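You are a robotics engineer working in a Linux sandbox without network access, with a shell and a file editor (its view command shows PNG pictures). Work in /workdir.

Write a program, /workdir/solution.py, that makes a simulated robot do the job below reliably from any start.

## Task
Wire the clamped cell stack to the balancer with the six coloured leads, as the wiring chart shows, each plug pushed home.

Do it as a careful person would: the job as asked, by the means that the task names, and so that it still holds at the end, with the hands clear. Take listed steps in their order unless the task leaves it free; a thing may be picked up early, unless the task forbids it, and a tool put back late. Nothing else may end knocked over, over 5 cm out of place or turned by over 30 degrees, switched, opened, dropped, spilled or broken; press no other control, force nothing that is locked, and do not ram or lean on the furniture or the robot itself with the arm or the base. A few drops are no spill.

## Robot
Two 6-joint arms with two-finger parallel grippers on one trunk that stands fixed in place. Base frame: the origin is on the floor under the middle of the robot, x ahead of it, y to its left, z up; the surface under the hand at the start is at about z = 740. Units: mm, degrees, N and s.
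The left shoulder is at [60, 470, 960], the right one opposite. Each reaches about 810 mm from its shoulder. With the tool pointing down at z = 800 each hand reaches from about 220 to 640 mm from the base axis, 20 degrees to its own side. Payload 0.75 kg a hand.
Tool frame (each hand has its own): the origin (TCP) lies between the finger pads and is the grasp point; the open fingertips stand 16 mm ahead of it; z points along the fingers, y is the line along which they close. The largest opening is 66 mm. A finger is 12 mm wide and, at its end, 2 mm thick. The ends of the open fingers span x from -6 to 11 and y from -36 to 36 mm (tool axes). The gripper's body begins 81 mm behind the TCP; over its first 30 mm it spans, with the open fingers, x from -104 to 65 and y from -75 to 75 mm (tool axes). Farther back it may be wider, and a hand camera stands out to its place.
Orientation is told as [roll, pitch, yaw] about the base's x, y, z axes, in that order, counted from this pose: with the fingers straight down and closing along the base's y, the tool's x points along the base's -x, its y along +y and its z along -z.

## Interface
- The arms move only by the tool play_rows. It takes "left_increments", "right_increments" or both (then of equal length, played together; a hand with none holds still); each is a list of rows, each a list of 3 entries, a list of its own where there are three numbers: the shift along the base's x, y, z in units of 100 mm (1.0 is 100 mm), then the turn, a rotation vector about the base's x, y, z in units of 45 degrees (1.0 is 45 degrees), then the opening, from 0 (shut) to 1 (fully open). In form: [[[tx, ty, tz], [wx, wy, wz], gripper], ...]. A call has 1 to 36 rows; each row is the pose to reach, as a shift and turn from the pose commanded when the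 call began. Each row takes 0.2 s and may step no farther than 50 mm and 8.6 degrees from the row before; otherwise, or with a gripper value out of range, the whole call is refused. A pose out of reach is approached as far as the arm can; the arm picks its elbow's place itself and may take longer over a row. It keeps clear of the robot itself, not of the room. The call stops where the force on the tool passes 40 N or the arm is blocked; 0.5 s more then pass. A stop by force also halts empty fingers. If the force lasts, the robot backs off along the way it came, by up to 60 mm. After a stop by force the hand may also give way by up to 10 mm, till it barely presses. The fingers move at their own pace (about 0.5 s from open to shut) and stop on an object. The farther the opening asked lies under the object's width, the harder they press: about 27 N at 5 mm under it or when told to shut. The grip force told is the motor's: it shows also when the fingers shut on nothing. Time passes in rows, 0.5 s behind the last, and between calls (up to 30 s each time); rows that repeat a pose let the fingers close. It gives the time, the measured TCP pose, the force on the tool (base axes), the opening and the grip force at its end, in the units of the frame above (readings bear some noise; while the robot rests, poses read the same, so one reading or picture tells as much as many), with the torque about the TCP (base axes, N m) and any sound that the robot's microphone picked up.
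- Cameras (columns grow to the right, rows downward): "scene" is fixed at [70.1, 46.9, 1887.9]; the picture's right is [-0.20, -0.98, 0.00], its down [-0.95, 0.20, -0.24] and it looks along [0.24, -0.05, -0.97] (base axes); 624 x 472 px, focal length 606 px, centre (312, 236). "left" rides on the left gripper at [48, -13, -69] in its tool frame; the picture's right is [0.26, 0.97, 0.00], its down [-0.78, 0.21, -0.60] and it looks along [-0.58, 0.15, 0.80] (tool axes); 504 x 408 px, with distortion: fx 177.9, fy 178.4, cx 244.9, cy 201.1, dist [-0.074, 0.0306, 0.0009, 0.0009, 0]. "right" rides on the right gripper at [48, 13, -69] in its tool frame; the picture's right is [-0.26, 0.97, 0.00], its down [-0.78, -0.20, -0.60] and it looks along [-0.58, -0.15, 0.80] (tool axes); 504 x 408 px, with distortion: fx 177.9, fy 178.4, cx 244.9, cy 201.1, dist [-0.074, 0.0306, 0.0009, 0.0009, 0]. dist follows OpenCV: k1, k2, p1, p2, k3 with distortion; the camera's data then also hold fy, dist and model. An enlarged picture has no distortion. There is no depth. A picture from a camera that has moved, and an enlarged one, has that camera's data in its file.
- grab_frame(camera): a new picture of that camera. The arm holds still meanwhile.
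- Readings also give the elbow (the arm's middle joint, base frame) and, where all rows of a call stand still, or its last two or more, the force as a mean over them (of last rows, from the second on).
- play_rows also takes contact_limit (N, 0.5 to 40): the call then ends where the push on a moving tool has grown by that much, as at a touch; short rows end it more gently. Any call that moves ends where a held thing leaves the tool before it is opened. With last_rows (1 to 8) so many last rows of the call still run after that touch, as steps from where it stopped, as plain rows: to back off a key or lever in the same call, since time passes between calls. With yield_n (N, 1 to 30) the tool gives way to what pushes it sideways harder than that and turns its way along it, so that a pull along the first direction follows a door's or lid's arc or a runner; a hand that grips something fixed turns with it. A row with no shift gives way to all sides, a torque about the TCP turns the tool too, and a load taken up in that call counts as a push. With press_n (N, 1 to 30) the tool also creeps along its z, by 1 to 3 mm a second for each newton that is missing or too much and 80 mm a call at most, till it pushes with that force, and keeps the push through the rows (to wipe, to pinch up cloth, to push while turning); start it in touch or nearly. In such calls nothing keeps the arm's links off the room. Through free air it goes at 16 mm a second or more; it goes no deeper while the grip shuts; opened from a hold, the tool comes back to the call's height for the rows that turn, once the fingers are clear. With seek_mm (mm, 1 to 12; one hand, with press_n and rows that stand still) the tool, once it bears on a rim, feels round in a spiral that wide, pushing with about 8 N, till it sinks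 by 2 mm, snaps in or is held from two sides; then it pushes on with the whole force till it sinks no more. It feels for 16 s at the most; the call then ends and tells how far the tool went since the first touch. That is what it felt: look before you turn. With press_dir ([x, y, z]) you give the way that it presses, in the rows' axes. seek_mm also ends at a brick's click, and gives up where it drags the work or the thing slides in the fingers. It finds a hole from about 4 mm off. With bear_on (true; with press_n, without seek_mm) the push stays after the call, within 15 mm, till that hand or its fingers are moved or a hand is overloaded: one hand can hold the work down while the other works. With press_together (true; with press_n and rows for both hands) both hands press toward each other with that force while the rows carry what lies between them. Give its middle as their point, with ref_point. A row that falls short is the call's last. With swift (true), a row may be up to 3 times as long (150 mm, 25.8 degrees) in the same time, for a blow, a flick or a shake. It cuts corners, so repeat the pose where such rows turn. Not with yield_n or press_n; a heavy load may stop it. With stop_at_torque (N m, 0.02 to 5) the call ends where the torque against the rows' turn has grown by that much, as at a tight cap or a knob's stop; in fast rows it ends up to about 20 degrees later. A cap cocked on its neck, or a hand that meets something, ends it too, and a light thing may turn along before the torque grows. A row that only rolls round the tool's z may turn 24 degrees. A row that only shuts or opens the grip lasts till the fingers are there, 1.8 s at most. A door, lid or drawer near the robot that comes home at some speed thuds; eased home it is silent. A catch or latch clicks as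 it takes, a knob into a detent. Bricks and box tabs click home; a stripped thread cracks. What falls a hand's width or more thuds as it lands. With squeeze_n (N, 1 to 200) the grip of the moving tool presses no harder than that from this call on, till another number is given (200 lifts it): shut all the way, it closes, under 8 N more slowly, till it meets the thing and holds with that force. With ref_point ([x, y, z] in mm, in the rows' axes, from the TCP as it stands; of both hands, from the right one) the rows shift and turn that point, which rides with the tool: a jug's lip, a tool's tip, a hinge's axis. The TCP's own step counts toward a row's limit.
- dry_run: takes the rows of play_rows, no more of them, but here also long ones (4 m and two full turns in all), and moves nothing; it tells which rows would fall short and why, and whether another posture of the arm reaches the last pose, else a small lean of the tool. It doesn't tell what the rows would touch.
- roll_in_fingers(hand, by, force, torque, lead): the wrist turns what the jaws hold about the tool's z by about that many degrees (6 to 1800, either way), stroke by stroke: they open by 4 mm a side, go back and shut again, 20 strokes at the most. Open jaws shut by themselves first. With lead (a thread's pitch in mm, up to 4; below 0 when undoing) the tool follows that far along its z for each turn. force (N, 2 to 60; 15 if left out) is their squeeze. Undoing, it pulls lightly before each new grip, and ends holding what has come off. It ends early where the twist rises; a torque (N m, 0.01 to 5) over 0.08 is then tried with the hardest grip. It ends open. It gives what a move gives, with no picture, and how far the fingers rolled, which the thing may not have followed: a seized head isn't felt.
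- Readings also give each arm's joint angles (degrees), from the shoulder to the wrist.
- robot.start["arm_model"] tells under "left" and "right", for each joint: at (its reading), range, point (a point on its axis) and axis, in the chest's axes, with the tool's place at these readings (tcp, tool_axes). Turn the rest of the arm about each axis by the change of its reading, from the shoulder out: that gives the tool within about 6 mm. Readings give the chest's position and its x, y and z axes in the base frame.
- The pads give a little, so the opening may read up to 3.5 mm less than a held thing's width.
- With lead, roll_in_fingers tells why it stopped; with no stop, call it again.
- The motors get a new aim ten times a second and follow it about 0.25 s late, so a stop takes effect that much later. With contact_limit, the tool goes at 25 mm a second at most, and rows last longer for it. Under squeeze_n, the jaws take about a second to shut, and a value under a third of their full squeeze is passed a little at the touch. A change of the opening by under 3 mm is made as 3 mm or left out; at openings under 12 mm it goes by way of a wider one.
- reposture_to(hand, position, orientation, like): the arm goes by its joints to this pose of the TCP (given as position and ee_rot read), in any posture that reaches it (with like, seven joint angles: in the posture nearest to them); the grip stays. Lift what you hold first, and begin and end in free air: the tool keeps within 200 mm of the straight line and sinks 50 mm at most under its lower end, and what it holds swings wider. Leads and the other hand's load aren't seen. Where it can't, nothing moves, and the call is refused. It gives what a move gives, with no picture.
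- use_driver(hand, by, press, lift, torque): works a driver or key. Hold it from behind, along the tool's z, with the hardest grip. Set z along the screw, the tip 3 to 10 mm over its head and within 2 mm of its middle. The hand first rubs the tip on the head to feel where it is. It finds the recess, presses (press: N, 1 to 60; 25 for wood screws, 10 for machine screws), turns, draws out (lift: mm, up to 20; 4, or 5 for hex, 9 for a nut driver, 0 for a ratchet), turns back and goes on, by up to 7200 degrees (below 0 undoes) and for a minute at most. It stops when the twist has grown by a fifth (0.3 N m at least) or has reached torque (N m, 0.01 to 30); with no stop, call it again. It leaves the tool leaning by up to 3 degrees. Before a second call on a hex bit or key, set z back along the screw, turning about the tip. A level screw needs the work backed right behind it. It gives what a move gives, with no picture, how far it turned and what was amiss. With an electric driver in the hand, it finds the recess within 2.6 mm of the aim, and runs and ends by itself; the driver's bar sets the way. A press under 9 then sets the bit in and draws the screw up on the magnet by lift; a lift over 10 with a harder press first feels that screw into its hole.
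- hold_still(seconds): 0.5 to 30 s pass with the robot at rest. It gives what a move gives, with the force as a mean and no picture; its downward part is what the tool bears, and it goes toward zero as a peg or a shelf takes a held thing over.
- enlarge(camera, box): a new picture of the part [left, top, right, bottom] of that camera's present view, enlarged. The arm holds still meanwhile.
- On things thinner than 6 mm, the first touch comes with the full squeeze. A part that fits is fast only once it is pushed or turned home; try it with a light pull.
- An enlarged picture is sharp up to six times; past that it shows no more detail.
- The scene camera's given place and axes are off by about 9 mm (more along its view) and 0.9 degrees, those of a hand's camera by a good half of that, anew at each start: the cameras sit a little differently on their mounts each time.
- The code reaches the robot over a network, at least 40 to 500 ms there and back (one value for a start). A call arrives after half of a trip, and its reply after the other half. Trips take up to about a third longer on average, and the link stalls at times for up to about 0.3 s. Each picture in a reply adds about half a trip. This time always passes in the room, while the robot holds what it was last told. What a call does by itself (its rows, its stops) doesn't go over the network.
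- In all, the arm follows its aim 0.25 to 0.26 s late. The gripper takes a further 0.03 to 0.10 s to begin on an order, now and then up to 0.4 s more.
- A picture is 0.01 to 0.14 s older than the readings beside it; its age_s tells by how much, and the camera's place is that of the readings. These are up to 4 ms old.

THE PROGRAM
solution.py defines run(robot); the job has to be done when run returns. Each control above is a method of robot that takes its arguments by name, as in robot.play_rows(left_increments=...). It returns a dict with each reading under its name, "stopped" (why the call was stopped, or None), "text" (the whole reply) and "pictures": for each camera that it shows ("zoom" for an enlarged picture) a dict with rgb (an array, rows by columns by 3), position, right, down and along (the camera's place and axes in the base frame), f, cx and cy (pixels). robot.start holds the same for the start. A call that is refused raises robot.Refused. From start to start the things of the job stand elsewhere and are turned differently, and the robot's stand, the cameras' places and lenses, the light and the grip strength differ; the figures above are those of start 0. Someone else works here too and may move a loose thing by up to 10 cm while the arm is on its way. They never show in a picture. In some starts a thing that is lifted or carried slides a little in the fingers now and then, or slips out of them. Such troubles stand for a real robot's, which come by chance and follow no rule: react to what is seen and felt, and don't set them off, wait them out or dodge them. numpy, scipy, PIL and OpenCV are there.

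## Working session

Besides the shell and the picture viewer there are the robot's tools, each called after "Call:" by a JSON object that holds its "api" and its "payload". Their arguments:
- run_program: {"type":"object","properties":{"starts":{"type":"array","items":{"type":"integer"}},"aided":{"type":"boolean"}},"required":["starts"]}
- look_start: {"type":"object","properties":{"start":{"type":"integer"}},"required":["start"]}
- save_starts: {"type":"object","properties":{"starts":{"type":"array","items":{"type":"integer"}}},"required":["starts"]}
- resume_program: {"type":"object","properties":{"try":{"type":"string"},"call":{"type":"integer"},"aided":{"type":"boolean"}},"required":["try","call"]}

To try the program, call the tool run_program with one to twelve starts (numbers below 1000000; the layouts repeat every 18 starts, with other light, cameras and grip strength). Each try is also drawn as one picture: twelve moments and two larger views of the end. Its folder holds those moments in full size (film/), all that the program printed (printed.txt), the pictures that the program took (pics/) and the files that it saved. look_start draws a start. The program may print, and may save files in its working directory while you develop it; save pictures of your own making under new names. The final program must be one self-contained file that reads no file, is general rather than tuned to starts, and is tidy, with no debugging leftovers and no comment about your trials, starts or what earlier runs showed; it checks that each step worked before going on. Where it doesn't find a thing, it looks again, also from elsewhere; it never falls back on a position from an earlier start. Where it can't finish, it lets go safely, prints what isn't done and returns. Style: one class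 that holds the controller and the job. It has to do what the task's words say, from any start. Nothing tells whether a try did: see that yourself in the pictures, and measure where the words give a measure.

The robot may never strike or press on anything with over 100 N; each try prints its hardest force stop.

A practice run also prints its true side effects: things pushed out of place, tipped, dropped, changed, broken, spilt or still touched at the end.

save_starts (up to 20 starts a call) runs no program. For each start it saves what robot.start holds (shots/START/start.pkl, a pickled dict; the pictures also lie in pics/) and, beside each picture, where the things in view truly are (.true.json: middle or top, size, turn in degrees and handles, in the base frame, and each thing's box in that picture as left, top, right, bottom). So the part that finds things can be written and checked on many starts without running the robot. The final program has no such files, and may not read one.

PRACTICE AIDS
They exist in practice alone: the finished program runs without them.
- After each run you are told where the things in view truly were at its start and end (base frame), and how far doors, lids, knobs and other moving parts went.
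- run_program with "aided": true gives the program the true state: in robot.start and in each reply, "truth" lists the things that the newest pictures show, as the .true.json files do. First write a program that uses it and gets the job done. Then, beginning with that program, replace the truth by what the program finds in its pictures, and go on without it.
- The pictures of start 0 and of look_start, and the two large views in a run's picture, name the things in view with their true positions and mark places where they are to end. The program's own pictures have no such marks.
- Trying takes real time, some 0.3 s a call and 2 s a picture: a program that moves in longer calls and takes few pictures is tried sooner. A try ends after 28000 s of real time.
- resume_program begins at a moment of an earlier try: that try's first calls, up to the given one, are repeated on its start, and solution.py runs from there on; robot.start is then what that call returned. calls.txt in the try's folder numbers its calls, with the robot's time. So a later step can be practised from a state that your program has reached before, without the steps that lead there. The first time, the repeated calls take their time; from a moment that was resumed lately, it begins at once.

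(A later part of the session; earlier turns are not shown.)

View /workdir/tmp/a.png

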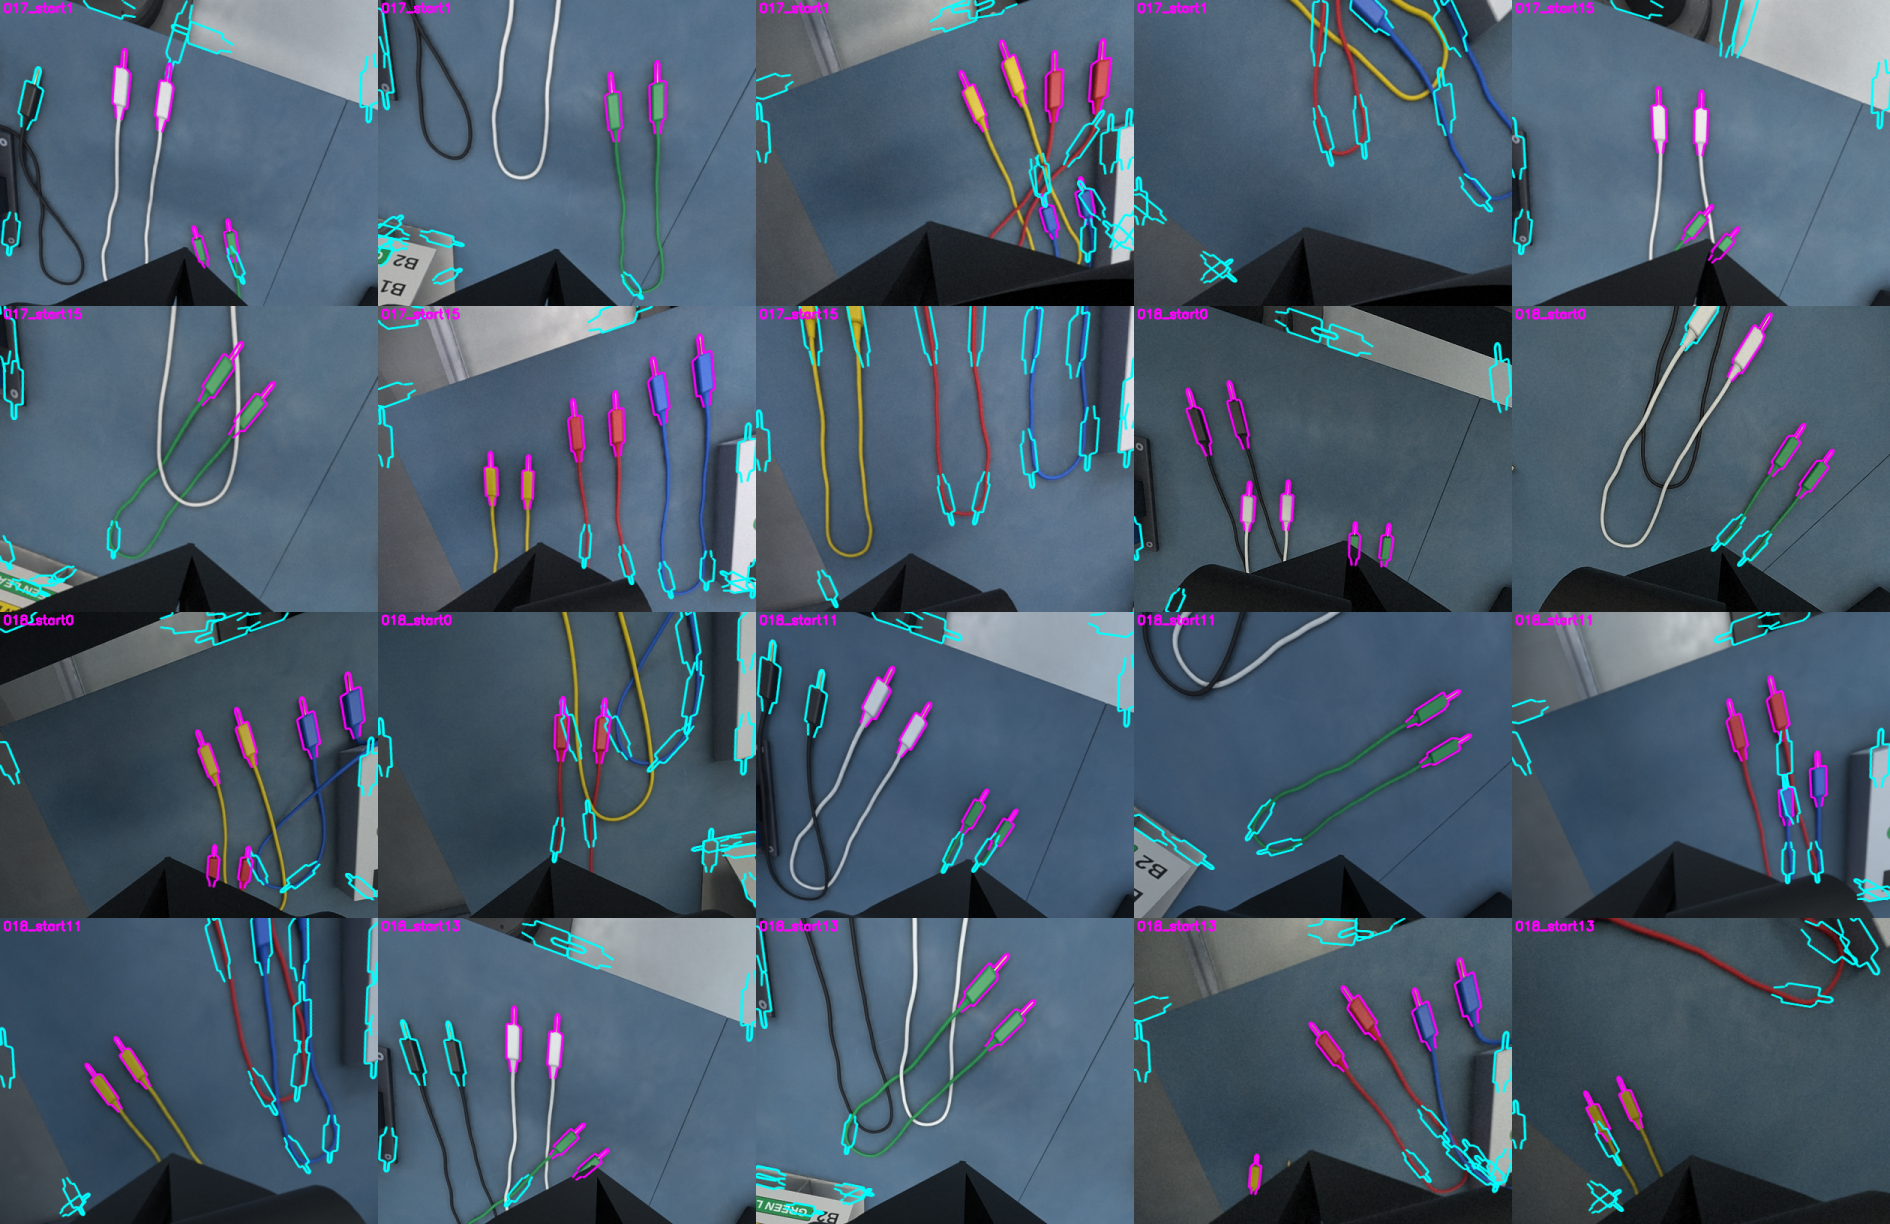

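```bash
cd /workdir && ls && ls src runs && cat mk2.sh && cat src/a_head.py
```

```text
__pycache__
cal0.py
devlib.py
e1.py
e10.py
e11.py
e2.py
e3.py
e4.py
e5.py
e6.py
e7.py
e8.py
e9.py
lib.py
m1.py
m10.py
m11.py
m12.py
m13.py
m14.py
m15.py
m16.py
m2.py
m3.py
m4.py
m5.py
m6.py
m7.py
m8.py
m9.py
mk.sh
mk2.sh
mode.py
pics
runs
sheet.py
shots
solution.py
src
start0
tmp
vis0.py
runs:
002_start16
003_start16
004_start3
004_start8
005_start3
005_start8
006_start8
007_start8
008_start8
009_start8
010_start8
011_start8
012_start8
013_start8
014_start8
015_start8
016_start8
017_start1
017_start15
018_start0
018_start11
018_start13
018_start17
018_start2
018_start22
018_start25
018_start34
018_start6
018_start9

src:
a_head.py
b_disc.py
c_plug.py
d_base.py
dev.py
x1.py
#!/bin/bash
cd /workdir/src; cat [a-h]_*.py dev.py "$@" > ../solution.py; python3 -m py_compile ../solution.py
"""Wires the cell stack to the balancer with the six coloured leads.

The arms are first calibrated against the two socket panels. Each plug is then found with a hand
camera, taken by its body, set over its socket by sight, pushed home and checked. Plugs that the
inserting arm cannot take are passed over by the other hand or first laid down in a better place.
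Lengths are in mm and angles in degrees; poses are 4 x 4 matrices in the base frame.
"""
import itertools
from types import SimpleNamespace

import cv2
import numpy as np
from scipy import ndimage
from scipy.optimize import least_squares
from scipy.spatial.transform import Rotation

X, Y, Z = np.eye(3)
SIDE = {'left': 1.0, 'right': -1.0}
OTHER = {'left': 'right', 'right': 'left'}

# The wiring chart: lead colour -> (socket on the stack, socket on the balancer).
WIRING = {'black': ('B0', '1'), 'yellow': ('B1', '2'), 'green': ('B2', '3'),
          'blue': ('B3', '4'), 'red': ('B4', '5'), 'white': ('T', '6')}

# Socket panels: names row by row from the far left, pitch along x and y, height, outline.
PANELS = {'stack': SimpleNamespace(names=('B1', 'T', 'B3', 'B0', 'B2', 'B4'), pitch=(60, 50), height=122,
                                   low=(-61, -80), high=(57, 80)),
          'balancer': SimpleNamespace(names=('1', '2', '3', '4', '5', '6'), pitch=(50, 45), height=45,
                                      low=(-57, -73), high=(108, 73))}
SOCKETS = {name: (key, np.array([(0.5 - i // 3) * panel.pitch[0], (1 - i % 3) * panel.pitch[1], 0.0]))
           for key, panel in PANELS.items() for i, name in enumerate(panel.names)}
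DISC_RADIUS = 10.6
TABLE_HEIGHT = 740.0

# Plug frame: origin in the middle of the body, z along the pin.
PLUG_HALF, PLUG_FACE, PLUG_TIP, PLUG_TAIL = 6.5, 16.0, 32.0, -28.0
CABLE_LENGTH = 440.0

# Tints as (log red/green, log blue/green) against the stack's grey top, with the range of their strength.
TINTS = {'neutral': ((0.02, -0.025), 0, 1.5), 'mat': ((-0.2, 0.135), 0.85, 1.3), 'brass': ((0.07, -0.32), 0.65, 1.5),
         'green': ((-0.6, -0.44), 0.55, 2), 'blue': ((-0.33, 0.5), 0.72, 2), 'red': ((0.8, 0.02), 0.5, 2),
         'yellow': ((0.15, -0.95), 0.75, 2)}

JOINT_RANGE = np.array([[-175, 175], [-104, 70], [20, 178], [-175, 175], [12, 126], [-175, 175]], float)
FULL_OPENING = 66.0

# The hand as spheres (x, y, z, radius) in the tool frame; a finger's y counts from its pad.
FINGER = np.array([[x, y, z, r] for xs, y, z, r in (
    ((-1, 6.5), 1, 16, 1.5), ((-3.5, 7.5), 3.5, 8, 2.5), ((-6, 8), 6, -3, 4.5), ((-9, 8), 10.5, -17, 7.5),
    ((-13, 9), 14.5, -33, 10), ((-18, 17), 17, -49, 11.5), ((-10, 10), 17, -66, 13)) for x in xs])
PALM = np.array([[x, y, -85, 16] for x in (-8, 7) for y in range(-63, 64, 21)]
                + [[x, y, z, 9] for x, z in ((-107, -115), (-102, -102), (-69, -117), (-74, -130)) for y in (-15, 15)]
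                + [[-88, 0, -116, 20], [-50, 0, -122, 16], [-10, 0, -115, 34], [0, 0, -150, 36], [0, 0, -190, 38],
                   [55, -16, -81, 14], [32, -8, -86, 8]])


def unit(v):
    return np.asarray(v, float) / np.linalg.norm(v)


def rigid(rotation=np.eye(3), origin=(0, 0, 0)):
    pose = np.eye(4)
    pose[:3, :3], pose[:3, 3] = rotation, origin
    return pose


def shift(v):
    return rigid(origin=v)


def spin(axis, angle):
    """Turn about the x (0), y (1) or z (2) axis."""
    c, s = np.cos(np.radians(angle)), np.sin(np.radians(angle))
    i, j = (axis + 1) % 3, (axis + 2) % 3
    pose = np.eye(4)
    pose[i, i], pose[i, j], pose[j, i], pose[j, j] = c, -s, s, c
    return pose


def nudge(v):
    """Pose from a rotation vector and a shift."""
    return rigid(cv2.Rodrigues(np.radians(np.array(v[:3], float)))[0], v[3:6])


def turn_between(a, b):
    """Rotation vector, in base axes, that takes pose a to pose b."""
    return Rotation.from_matrix(b[:3, :3] @ a[:3, :3].T).as_rotvec(degrees=True)


def inverse(pose):
    return rigid(pose[:3, :3].T, -pose[:3, :3].T @ pose[:3, 3])


def apply(pose, points):
    return np.asarray(points, float) @ pose[:3, :3].T + pose[:3, 3]


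def frame(z, x, origin):
    """Pose with its z along z and its x as near to x as can be."""
    z = unit(z)
    y = unit(np.cross(z, x))
    return rigid(np.c_[np.cross(y, z), y, z], origin)


def heading(angle):
    return np.array([np.cos(np.radians(angle)), np.sin(np.radians(angle)), 0.0])


def bearing(v):
    return np.degrees(np.arctan2(v[1], v[0]))


def shoulder(hand):
    return np.array([60.0, 470.0 * SIDE[hand], 960.0])


def arm_chain(hand, q):
    """Elbow, wrist and tool pose at these joint angles."""
    s = SIDE[hand]
    upper = shift(shoulder(hand)) @ spin(2, -s * q[0]) @ spin(1, q[1])
    elbow = upper @ shift((60, 0, 300)) @ spin(1, q[2])
    wrist = elbow @ shift((0, 0, 300)) @ spin(2, -s * q[3]) @ spin(1, q[4]) @ spin(2, -s * q[5])
    return elbow[:3, 3], wrist[:3, 3], wrist @ shift((0, 0, 199.7))


def forward(hand, q):
    return arm_chain(hand, q)[2]


def backward(hand, pose):
    """Joint angles for a tool pose, or None where it is out of reach."""
    s = SIDE[hand]
    w = apply(pose, (0, 0, -199.7)) - shoulder(hand)
    upper, skew = np.hypot(60, 300), np.arctan2(60, 300)
    c = (w @ w - upper ** 2 - 300 ** 2) / (2 * upper * 300)
    if abs(c) > 1:
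        return None
    bend = np.arccos(c)
    lift = np.arctan2(np.hypot(w[0], w[1]), w[2]) - np.arctan2(300 * np.sin(bend), upper + 300 * np.cos(bend))
    m = inverse(spin(2, bearing(w)) @ spin(1, np.degrees(lift + bend))) @ pose
    return np.degrees([-s * np.arctan2(w[1], w[0]), lift - skew, bend + skew, -s * np.arctan2(m[1, 2], m[0, 2]),
                       np.arccos(np.clip(m[2, 2], -1, 1)), -s * np.arctan2(m[2, 1], -m[2, 0])])


def joint_margin(q):
    return -np.inf if q is None else np.minimum(q - JOINT_RANGE[:, 0], JOINT_RANGE[:, 1] - q).min()


def hand_spheres(hand, opening):
    finger = FINGER + [0, opening / 2, 0, 0]
    return np.vstack([finger, finger * [1, -1, 1, 1], PALM * [1, SIDE[hand], 1, 1]])


def arm_spheres(hand, q, opening):
    """Centres and radii of the spheres that cover hand and forearm."""
    elbow, wrist, pose = arm_chain(hand, q)
    spheres = hand_spheres(hand, opening)
    forearm = wrist + np.linspace(0.13, 1, 7)[:, None] * (elbow - wrist)
    return np.vstack([apply(pose, spheres[:, :3]), forearm]), np.r_[spheres[:, 3], np.full(7, 40.0)]


def box_distance(points, low, high):
    d = np.maximum(np.subtract(low, points), np.subtract(points, high))
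    return np.linalg.norm(np.maximum(d, 0), axis=-1) + np.minimum(d.max(-1), 0)


def segment_distance(points, a, b):
    along = np.clip((points - a) @ (b - a) / max((b - a) @ (b - a), 1e-9), 0, 1)
    return np.linalg.norm(points - a - along[..., None] * (b - a), axis=-1)


def camera_mount(hand):
    s = SIDE[hand]
    return frame((-0.5769, 0.1532 * s, 0.8023), (0.2565 * s, 0.9665, 0), (47.9, -12.8 * s, -69.1))
```

```bash
cd /workdir && cat src/b_disc.py src/c_plug.py
```

```text
def project(view, points):
    """Pixels of base-frame points in a view."""
    p = apply(view.to_camera, points)
    return view.centre + view.focal * p[..., :2] / np.maximum(p[..., 2:], 1)


def sample(image, pixels):
    pixels = np.asarray(pixels, np.float32)
    return cv2.remap(image, pixels[..., 0], pixels[..., 1], cv2.INTER_LINEAR, borderMode=cv2.BORDER_REPLICATE)


def visible(view, pixels):
    """Which pixels lie in the picture and are not hidden by the fingers."""
    u, v = np.moveaxis(np.round(pixels).astype(int), -1, 0)
    rows, columns = view.free.shape
    inside = (u > 0) & (v > 0) & (u < columns - 1) & (v < rows - 1)
    return inside & view.free[np.clip(v, 0, rows - 1), np.clip(u, 0, columns - 1)]


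def finger_mask(view, mount, opening):
    """True where the picture is not covered by the hand's own fingers."""
    sections = [(17.5, -2, 7.5, 0, 2.5), (-32, -22, 18.5, 4, 24), (-48, -28, 27, 6, 27)]
    rings = [[(x, y + opening / 2, z) for x in (x0, x1) for y in (y0, y1)] for z, x0, x1, y0, y1 in sections]
    covered = np.zeros(view.image.shape[:2], np.uint8)
    for sign, k in itertools.product((1, -1), (0, 1)):
        p = apply(inverse(mount), np.array(rings[k] + rings[k + 1]) * [1, sign, 1])
        pixels = view.centre + view.focal * p[:, :2] / np.maximum(p[:, 2:], 1)
        cv2.fillConvexPoly(covered, cv2.convexHull(np.round(pixels).astype(np.int32)), 1)
    return cv2.distanceTransform(1 - covered, cv2.DIST_L2, 3) > view.focal * 0.012


def socket_points(panel):
    return np.array([SOCKETS[name][1] for name in PANELS[panel].names])


def ring_response(patch):
    """How much each place of a top view (1 mm a pixel) looks like the middle of a socket's disc."""
    patch = cv2.GaussianBlur(patch, (0, 0), 0.8)
    gx, gy = cv2.Sobel(patch, cv2.CV_32F, 1, 0) / 8, cv2.Sobel(patch, cv2.CV_32F, 0, 1) / 8
    strength = (gx * gx + gy * gy).sum(2) + 40
    y, x = np.mgrid[-14:15, -14:15]
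    r = np.hypot(x, y) + 1e-6
    ring = np.exp(-0.5 * (r - DISC_RADIUS) ** 2)
    ring = ring / ring.sum() / r ** 2
    return (cv2.filter2D((gx * gx - gy * gy).sum(2) / strength, -1, np.float32(ring * (x * x - y * y)))
            + cv2.filter2D((2 * gx * gy).sum(2) / strength, -1, np.float32(ring * 2 * x * y)))


def match_discs(view, pose, points, span):
    """Rough pixels of a panel's discs within span of where pose puts them, and which were seen."""
    half = (points[0, :2] + span + 20).astype(int)
    x, y = np.mgrid[-half[0]:half[0] + 1, -half[1]:half[1] + 1]
    pixels = project(view, apply(pose, np.stack([x, y, 0 * x], -1)))
    response = ring_response(sample(view.image, pixels)) * visible(view, pixels)
    tolerant = ndimage.maximum_filter(response, 7)
    best, cells = -np.inf, None
    for scale, angle in itertools.product((0.92, 0.96, 1, 1.04, 1.08), range(-9, 10, 3)):
        corners = np.round(scale * apply(spin(2, angle), points)[:, :2]).astype(int) + half - span
        total = sum(tolerant[i:i + 2 * span + 1, j:j + 2 * span + 1] for i, j in corners)
        if total.max() > best:
            best, cells = total.max(), corners + np.unravel_index(total.argmax(), total.shape)
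    for cell in cells:
        low = np.maximum(cell - 5, 0)
        window = response[low[0]:cell[0] + 6, low[1]:cell[1] + 6]
        cell[:] = low + np.unravel_index(window.argmax(), window.shape)
    return pixels[cells[:, 0], cells[:, 1]], response[cells[:, 0], cells[:, 1]] > 0.3


def fit_disc(view, pose, point, reach):
    """Middle of the disc near a point of the panel, in the panel's frame, or None."""
    rays = np.array([heading(a) for a in range(0, 360, 6)])
    radii = np.arange(DISC_RADIUS - reach - 1, DISC_RADIUS + reach + 1.01, 0.1)
    pixels = project(view, apply(pose, point + rays[:, None] * radii[:, None]))
    slope = ndimage.gaussian_filter1d(sample(view.image, pixels).sum(2), 2.5, axis=1, order=1)[:, 8:-8]
    peak = slope.argmax(1)
    good = visible(view, pixels).all(1) & (slope.max(1) > 4) & (peak > 0) & (peak < slope.shape[1] - 1)
    offsets, design, weights = radii[8:-8][peak] - DISC_RADIUS, np.c_[rays[:, :2], np.ones(len(rays))], good * 1.0
    for tolerance in (1.5, 0.8, 0.5, 0.3, 0.25, 0.25):
        fit = np.linalg.solve(design.T * weights @ design + np.diag([1e-3, 1e-3, 1]), design.T * weights @ offsets)
        weights = good * np.exp(-0.5 * ((offsets - design @ fit) / tolerance) ** 2)
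    return point + [fit[0], fit[1], 0] if weights.sum() > 24 else None


def fit_points(view, pose, points, pixels, noise):
    """The pose near the given one that puts the points on the pixels, and the error left."""
    def residual(v):
        return np.r_[(project(view, apply(pose @ nudge(v), points)) - pixels).ravel() / noise, v[:3] / 6, v[3:] / 40]
    fit = least_squares(residual, np.zeros(6), loss='soft_l1')
    return pose @ nudge(fit.x), noise * np.sqrt(np.mean(fit.fun[:-6] ** 2))


def find_panel(view, panel, pose, span):
    """Pose of a socket panel as this view shows it, with the discs seen and their pixels, or None."""
    points = socket_points(panel)
    pixels, seen = match_discs(view, pose, points, span)
    for reach, noise in ((2.5, 1.5), (1.5, 0.3), (1.5, 0.3), (None, 0.3)):
        if seen.sum() < 4:
            return None
        pose, error = fit_points(view, pose, points[seen], pixels[seen], noise)
        if reach:
            middles = [fit_disc(view, pose, point, reach) for point in points]
            seen = np.array([middle is not None for middle in middles])
            pixels = project(view, apply(pose, [p if m is None else m for p, m in zip(points, middles)]))
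    return (pose, points[seen], pixels[seen]) if error < 0.3 else None


def tint_maps(view, grey):
    """Adds to a view its brightness and, for each tint, how surely a pixel has it."""
    logs = np.log(cv2.GaussianBlur(view.image, (0, 0), 0.7) / np.float32(grey) + 0.04)
    view.light = logs[..., 1]
    chroma = logs[..., ::2] - logs[..., 1:2]
    distances = []
    for tint, least, most in TINTS.values():
        tint = np.float32(tint)
        share = np.clip(chroma @ tint / (tint @ tint), least, most)
        distances.append(((chroma - share[..., None] * tint) ** 2).sum(2))
    likely = np.exp((np.min(distances, 0) - distances) / (2 * 0.06 ** 2))
    view.tint = dict(zip(TINTS, np.float32(likely / likely.sum(0))))
    bright = np.clip((view.light + 0.3) / 0.2, 0, 1)
    view.tint['white'], view.tint['black'] = view.tint['neutral'] * bright, view.tint['neutral'] * (1 - bright)


def plug_parts():
    """Corner points of the plug's convex parts: pin, body and strain relief."""
    circle = np.array([heading(a) for a in range(0, 360, 15)])
    pin, relief = (np.vstack([r * circle + z * Z for r, z in rings])
                   for rings in (((1.9, PLUG_FACE), (1.9, 29.6), (0.7, PLUG_TIP)), ((4.5, -PLUG_FACE), (2.6, PLUG_TAIL))))
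    ball = np.array([unit(v) for v in itertools.product((-2, -1, 0, 1, 2), repeat=3) if any(v)])
    return pin, 2 * ball + np.where(ball < 0, -1, 1) * [PLUG_HALF - 2, PLUG_HALF - 2, PLUG_FACE - 2], relief


def plug_outline(view, pose):
    """Points of the plug's outline in its own frame, their outward normals in the picture, and which are the pin's."""
    hulls = []
    for part in plug_parts():
        pixels = np.float32(project(view, apply(pose, part)))
        order = cv2.convexHull(pixels, returnPoints=False)[:, 0]
        hulls.append((part[order], pixels[order]))
    scale = view.focal / np.linalg.norm(pose[:3, 3] - view.camera[:3, 3])
    points, normals, on_pin = [], [], []
    for k, (corners, pixels) in enumerate(hulls):
        corners, pixels = np.vstack([corners, corners[:1]]), np.vstack([pixels, pixels[:1]])
        length = np.r_[0, np.cumsum(np.linalg.norm(np.diff(pixels, axis=0), axis=1))]
        for mark in np.arange(0, length[-1], scale * (0.7 if k == 0 else 1.3)):
            i = np.searchsorted(length, mark, 'right') - 1
            share = (mark - length[i]) / (length[i + 1] - length[i])
            point, pixel = (a[i] + share * (a[i + 1] - a[i]) for a in (corners, pixels))
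            covered = any(cv2.pointPolygonTest(other, (float(pixel[0]), float(pixel[1])), True) > -0.7 * scale
                          for j, (_, other) in enumerate(hulls) if j != k)
            if not covered and point[2] > PLUG_TAIL + 0.5:
                edge = unit(pixels[i + 1] - pixels[i])
                points.append(point)
                normals.append((edge[1], -edge[0]))
                on_pin.append(k == 0)
    return np.array(points), np.array(normals), np.array(on_pin), scale


def edge_evidence(view, colour, inner, outer, on_pin):
    """How well pairs of pixels, just inside and outside the outline, fit a plug of that colour."""
    own = view.tint['neutral' if colour in ('black', 'white') else colour]
    inside, outside = (np.where(on_pin, sample(view.tint['brass'], p), sample(own, p)) for p in (inner, outer))
    contrast = np.minimum(np.abs(sample(view.light, inner) - sample(view.light, outer)) / 0.4, 1)
    return inside * (1 - outside * (1 - 0.45 * contrast)) * visible(view, outer)


def fit_plug(view, colour, guess, spread, reach=1.0):
    """Fits the plug's outline to a view.

    spread is the expected error of the guess (three turns, three shifts, in the plug's frame); the search goes
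    reach times as far. Gives the pose, and the shares of the body's and the pin's outline that were seen.
    """
    spread = np.array(spread, float)
    points, normals, on_pin, scale = plug_outline(view, guess)
    random, best = np.random.default_rng(0), np.zeros(6)
    for width, gap in ((1.2 * reach, 1.8), (0.5 * reach, 1.3), (0.25, 0.9)):
        trials = np.vstack([best, best + random.normal(size=(600, 6)) * spread * width])
        moved = points @ Rotation.from_rotvec(trials[:, :3], degrees=True).as_matrix().transpose(0, 2, 1)
        pixels = project(view, apply(guess, moved + trials[:, None, 3:]))
        step = normals * np.where(on_pin, min(gap, 1.3), gap)[:, None] * scale
        score = edge_evidence(view, colour, pixels - step, pixels + step, on_pin).mean(1)
        best = trials[np.argmax(score - 0.002 * ((trials / spread / reach) ** 2).sum(1))]
    for span in (2.0, 1.2, 0.8, 0.8):
        pose = guess @ nudge(best)
        points, normals, on_pin, scale = plug_outline(view, pose)
        offsets = np.linspace(-span, span, 33)[:, None]
        pixels = project(view, apply(pose, points))
        lines, step = pixels + offsets[..., None] * scale * normals, normals * max(0.5 * scale, 1.1)
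        evidence = edge_evidence(view, colour, lines - step, lines + step, on_pin)
        peak = evidence.max(0)
        crest = np.maximum(evidence - 0.6 * peak, 1e-9) * np.exp(-0.5 * (offsets / span) ** 2)
        edges = pixels + ((crest * offsets).sum(0) / crest.sum(0) * scale)[:, None] * normals
        weights = peak * (peak > 0.2) / max(0.5, 0.8 / scale)

        def residual(v):
            errors = ((project(view, apply(guess @ nudge(v), points)) - edges) * normals).sum(1) / scale * weights
            return np.r_[errors / np.sqrt(1 + errors ** 2), v / spread]
        best = least_squares(residual, best, x_scale=spread, max_nfev=6).x
    shown = visible(view, pixels)
    seen = [(peak[part & shown] > 0.3).sum() / max((part & shown).sum(), 0.3 * part.sum(), 1) for part in (~on_pin, on_pin)]
    return guess @ nudge(best), seen[0], seen[1]


def plug_templates(angle):
    """Top-view filters (1 mm a pixel) for a plug's own colour and for its brass pin."""
    x, y = np.mgrid[-35:36, -35:36]
    along, across = x * heading(angle)[0] + y * heading(angle)[1], np.abs(y * heading(angle)[0] - x * heading(angle)[1])

    def zone(first, last, near, far):
        inside = (along > first) & (along < last) & (across >= near) & (across < far)
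        return np.float32(inside / inside.sum())
    body = (0.8 * zone(-14, 14, 0, 5) + 0.2 * zone(-27, -17, 0, 2.5) - 0.4 * zone(-14, 14, 10, 13)
            - 0.5 * zone(21, 31, 0, 7) - 0.3 * zone(-30, -22, 7.5, 11))
    return body, zone(19, 30, 0, 2) - zone(19, 30, 4, 7)


def spot_plugs(view, colour, middle, size, height):
    """Likely poses of plugs of a colour that lie flat at that height, in a square around middle."""
    x, y = np.mgrid[-size:size + 1, -size:size + 1]
    places = np.stack([x + middle[0], y + middle[1], 0 * x + height + PLUG_HALF], -1)
    pixels = project(view, places)
    own, brass = (sample(view.tint[name], pixels) * np.float32(visible(view, pixels)) for name in (colour, 'brass'))
    angles = np.arange(0, 360, 10)
    scores = np.array([cv2.filter2D(own, -1, body) + 0.6 * np.minimum(cv2.filter2D(brass, -1, pin), 0.6)
                       for body, pin in map(plug_templates, angles)])
    score, poses = scores.max(0), []
    while len(poses) < 4 and score.max() > 0.62:
        i, j = np.unravel_index(score.argmax(), score.shape)
        poses.append(frame(heading(angles[scores[:, i, j].argmax()]), Z, places[i, j]))
        score[segment_distance(places, *apply(poses[-1], [-22 * Z, 16 * Z])) < 10] = 0
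    return poses
```

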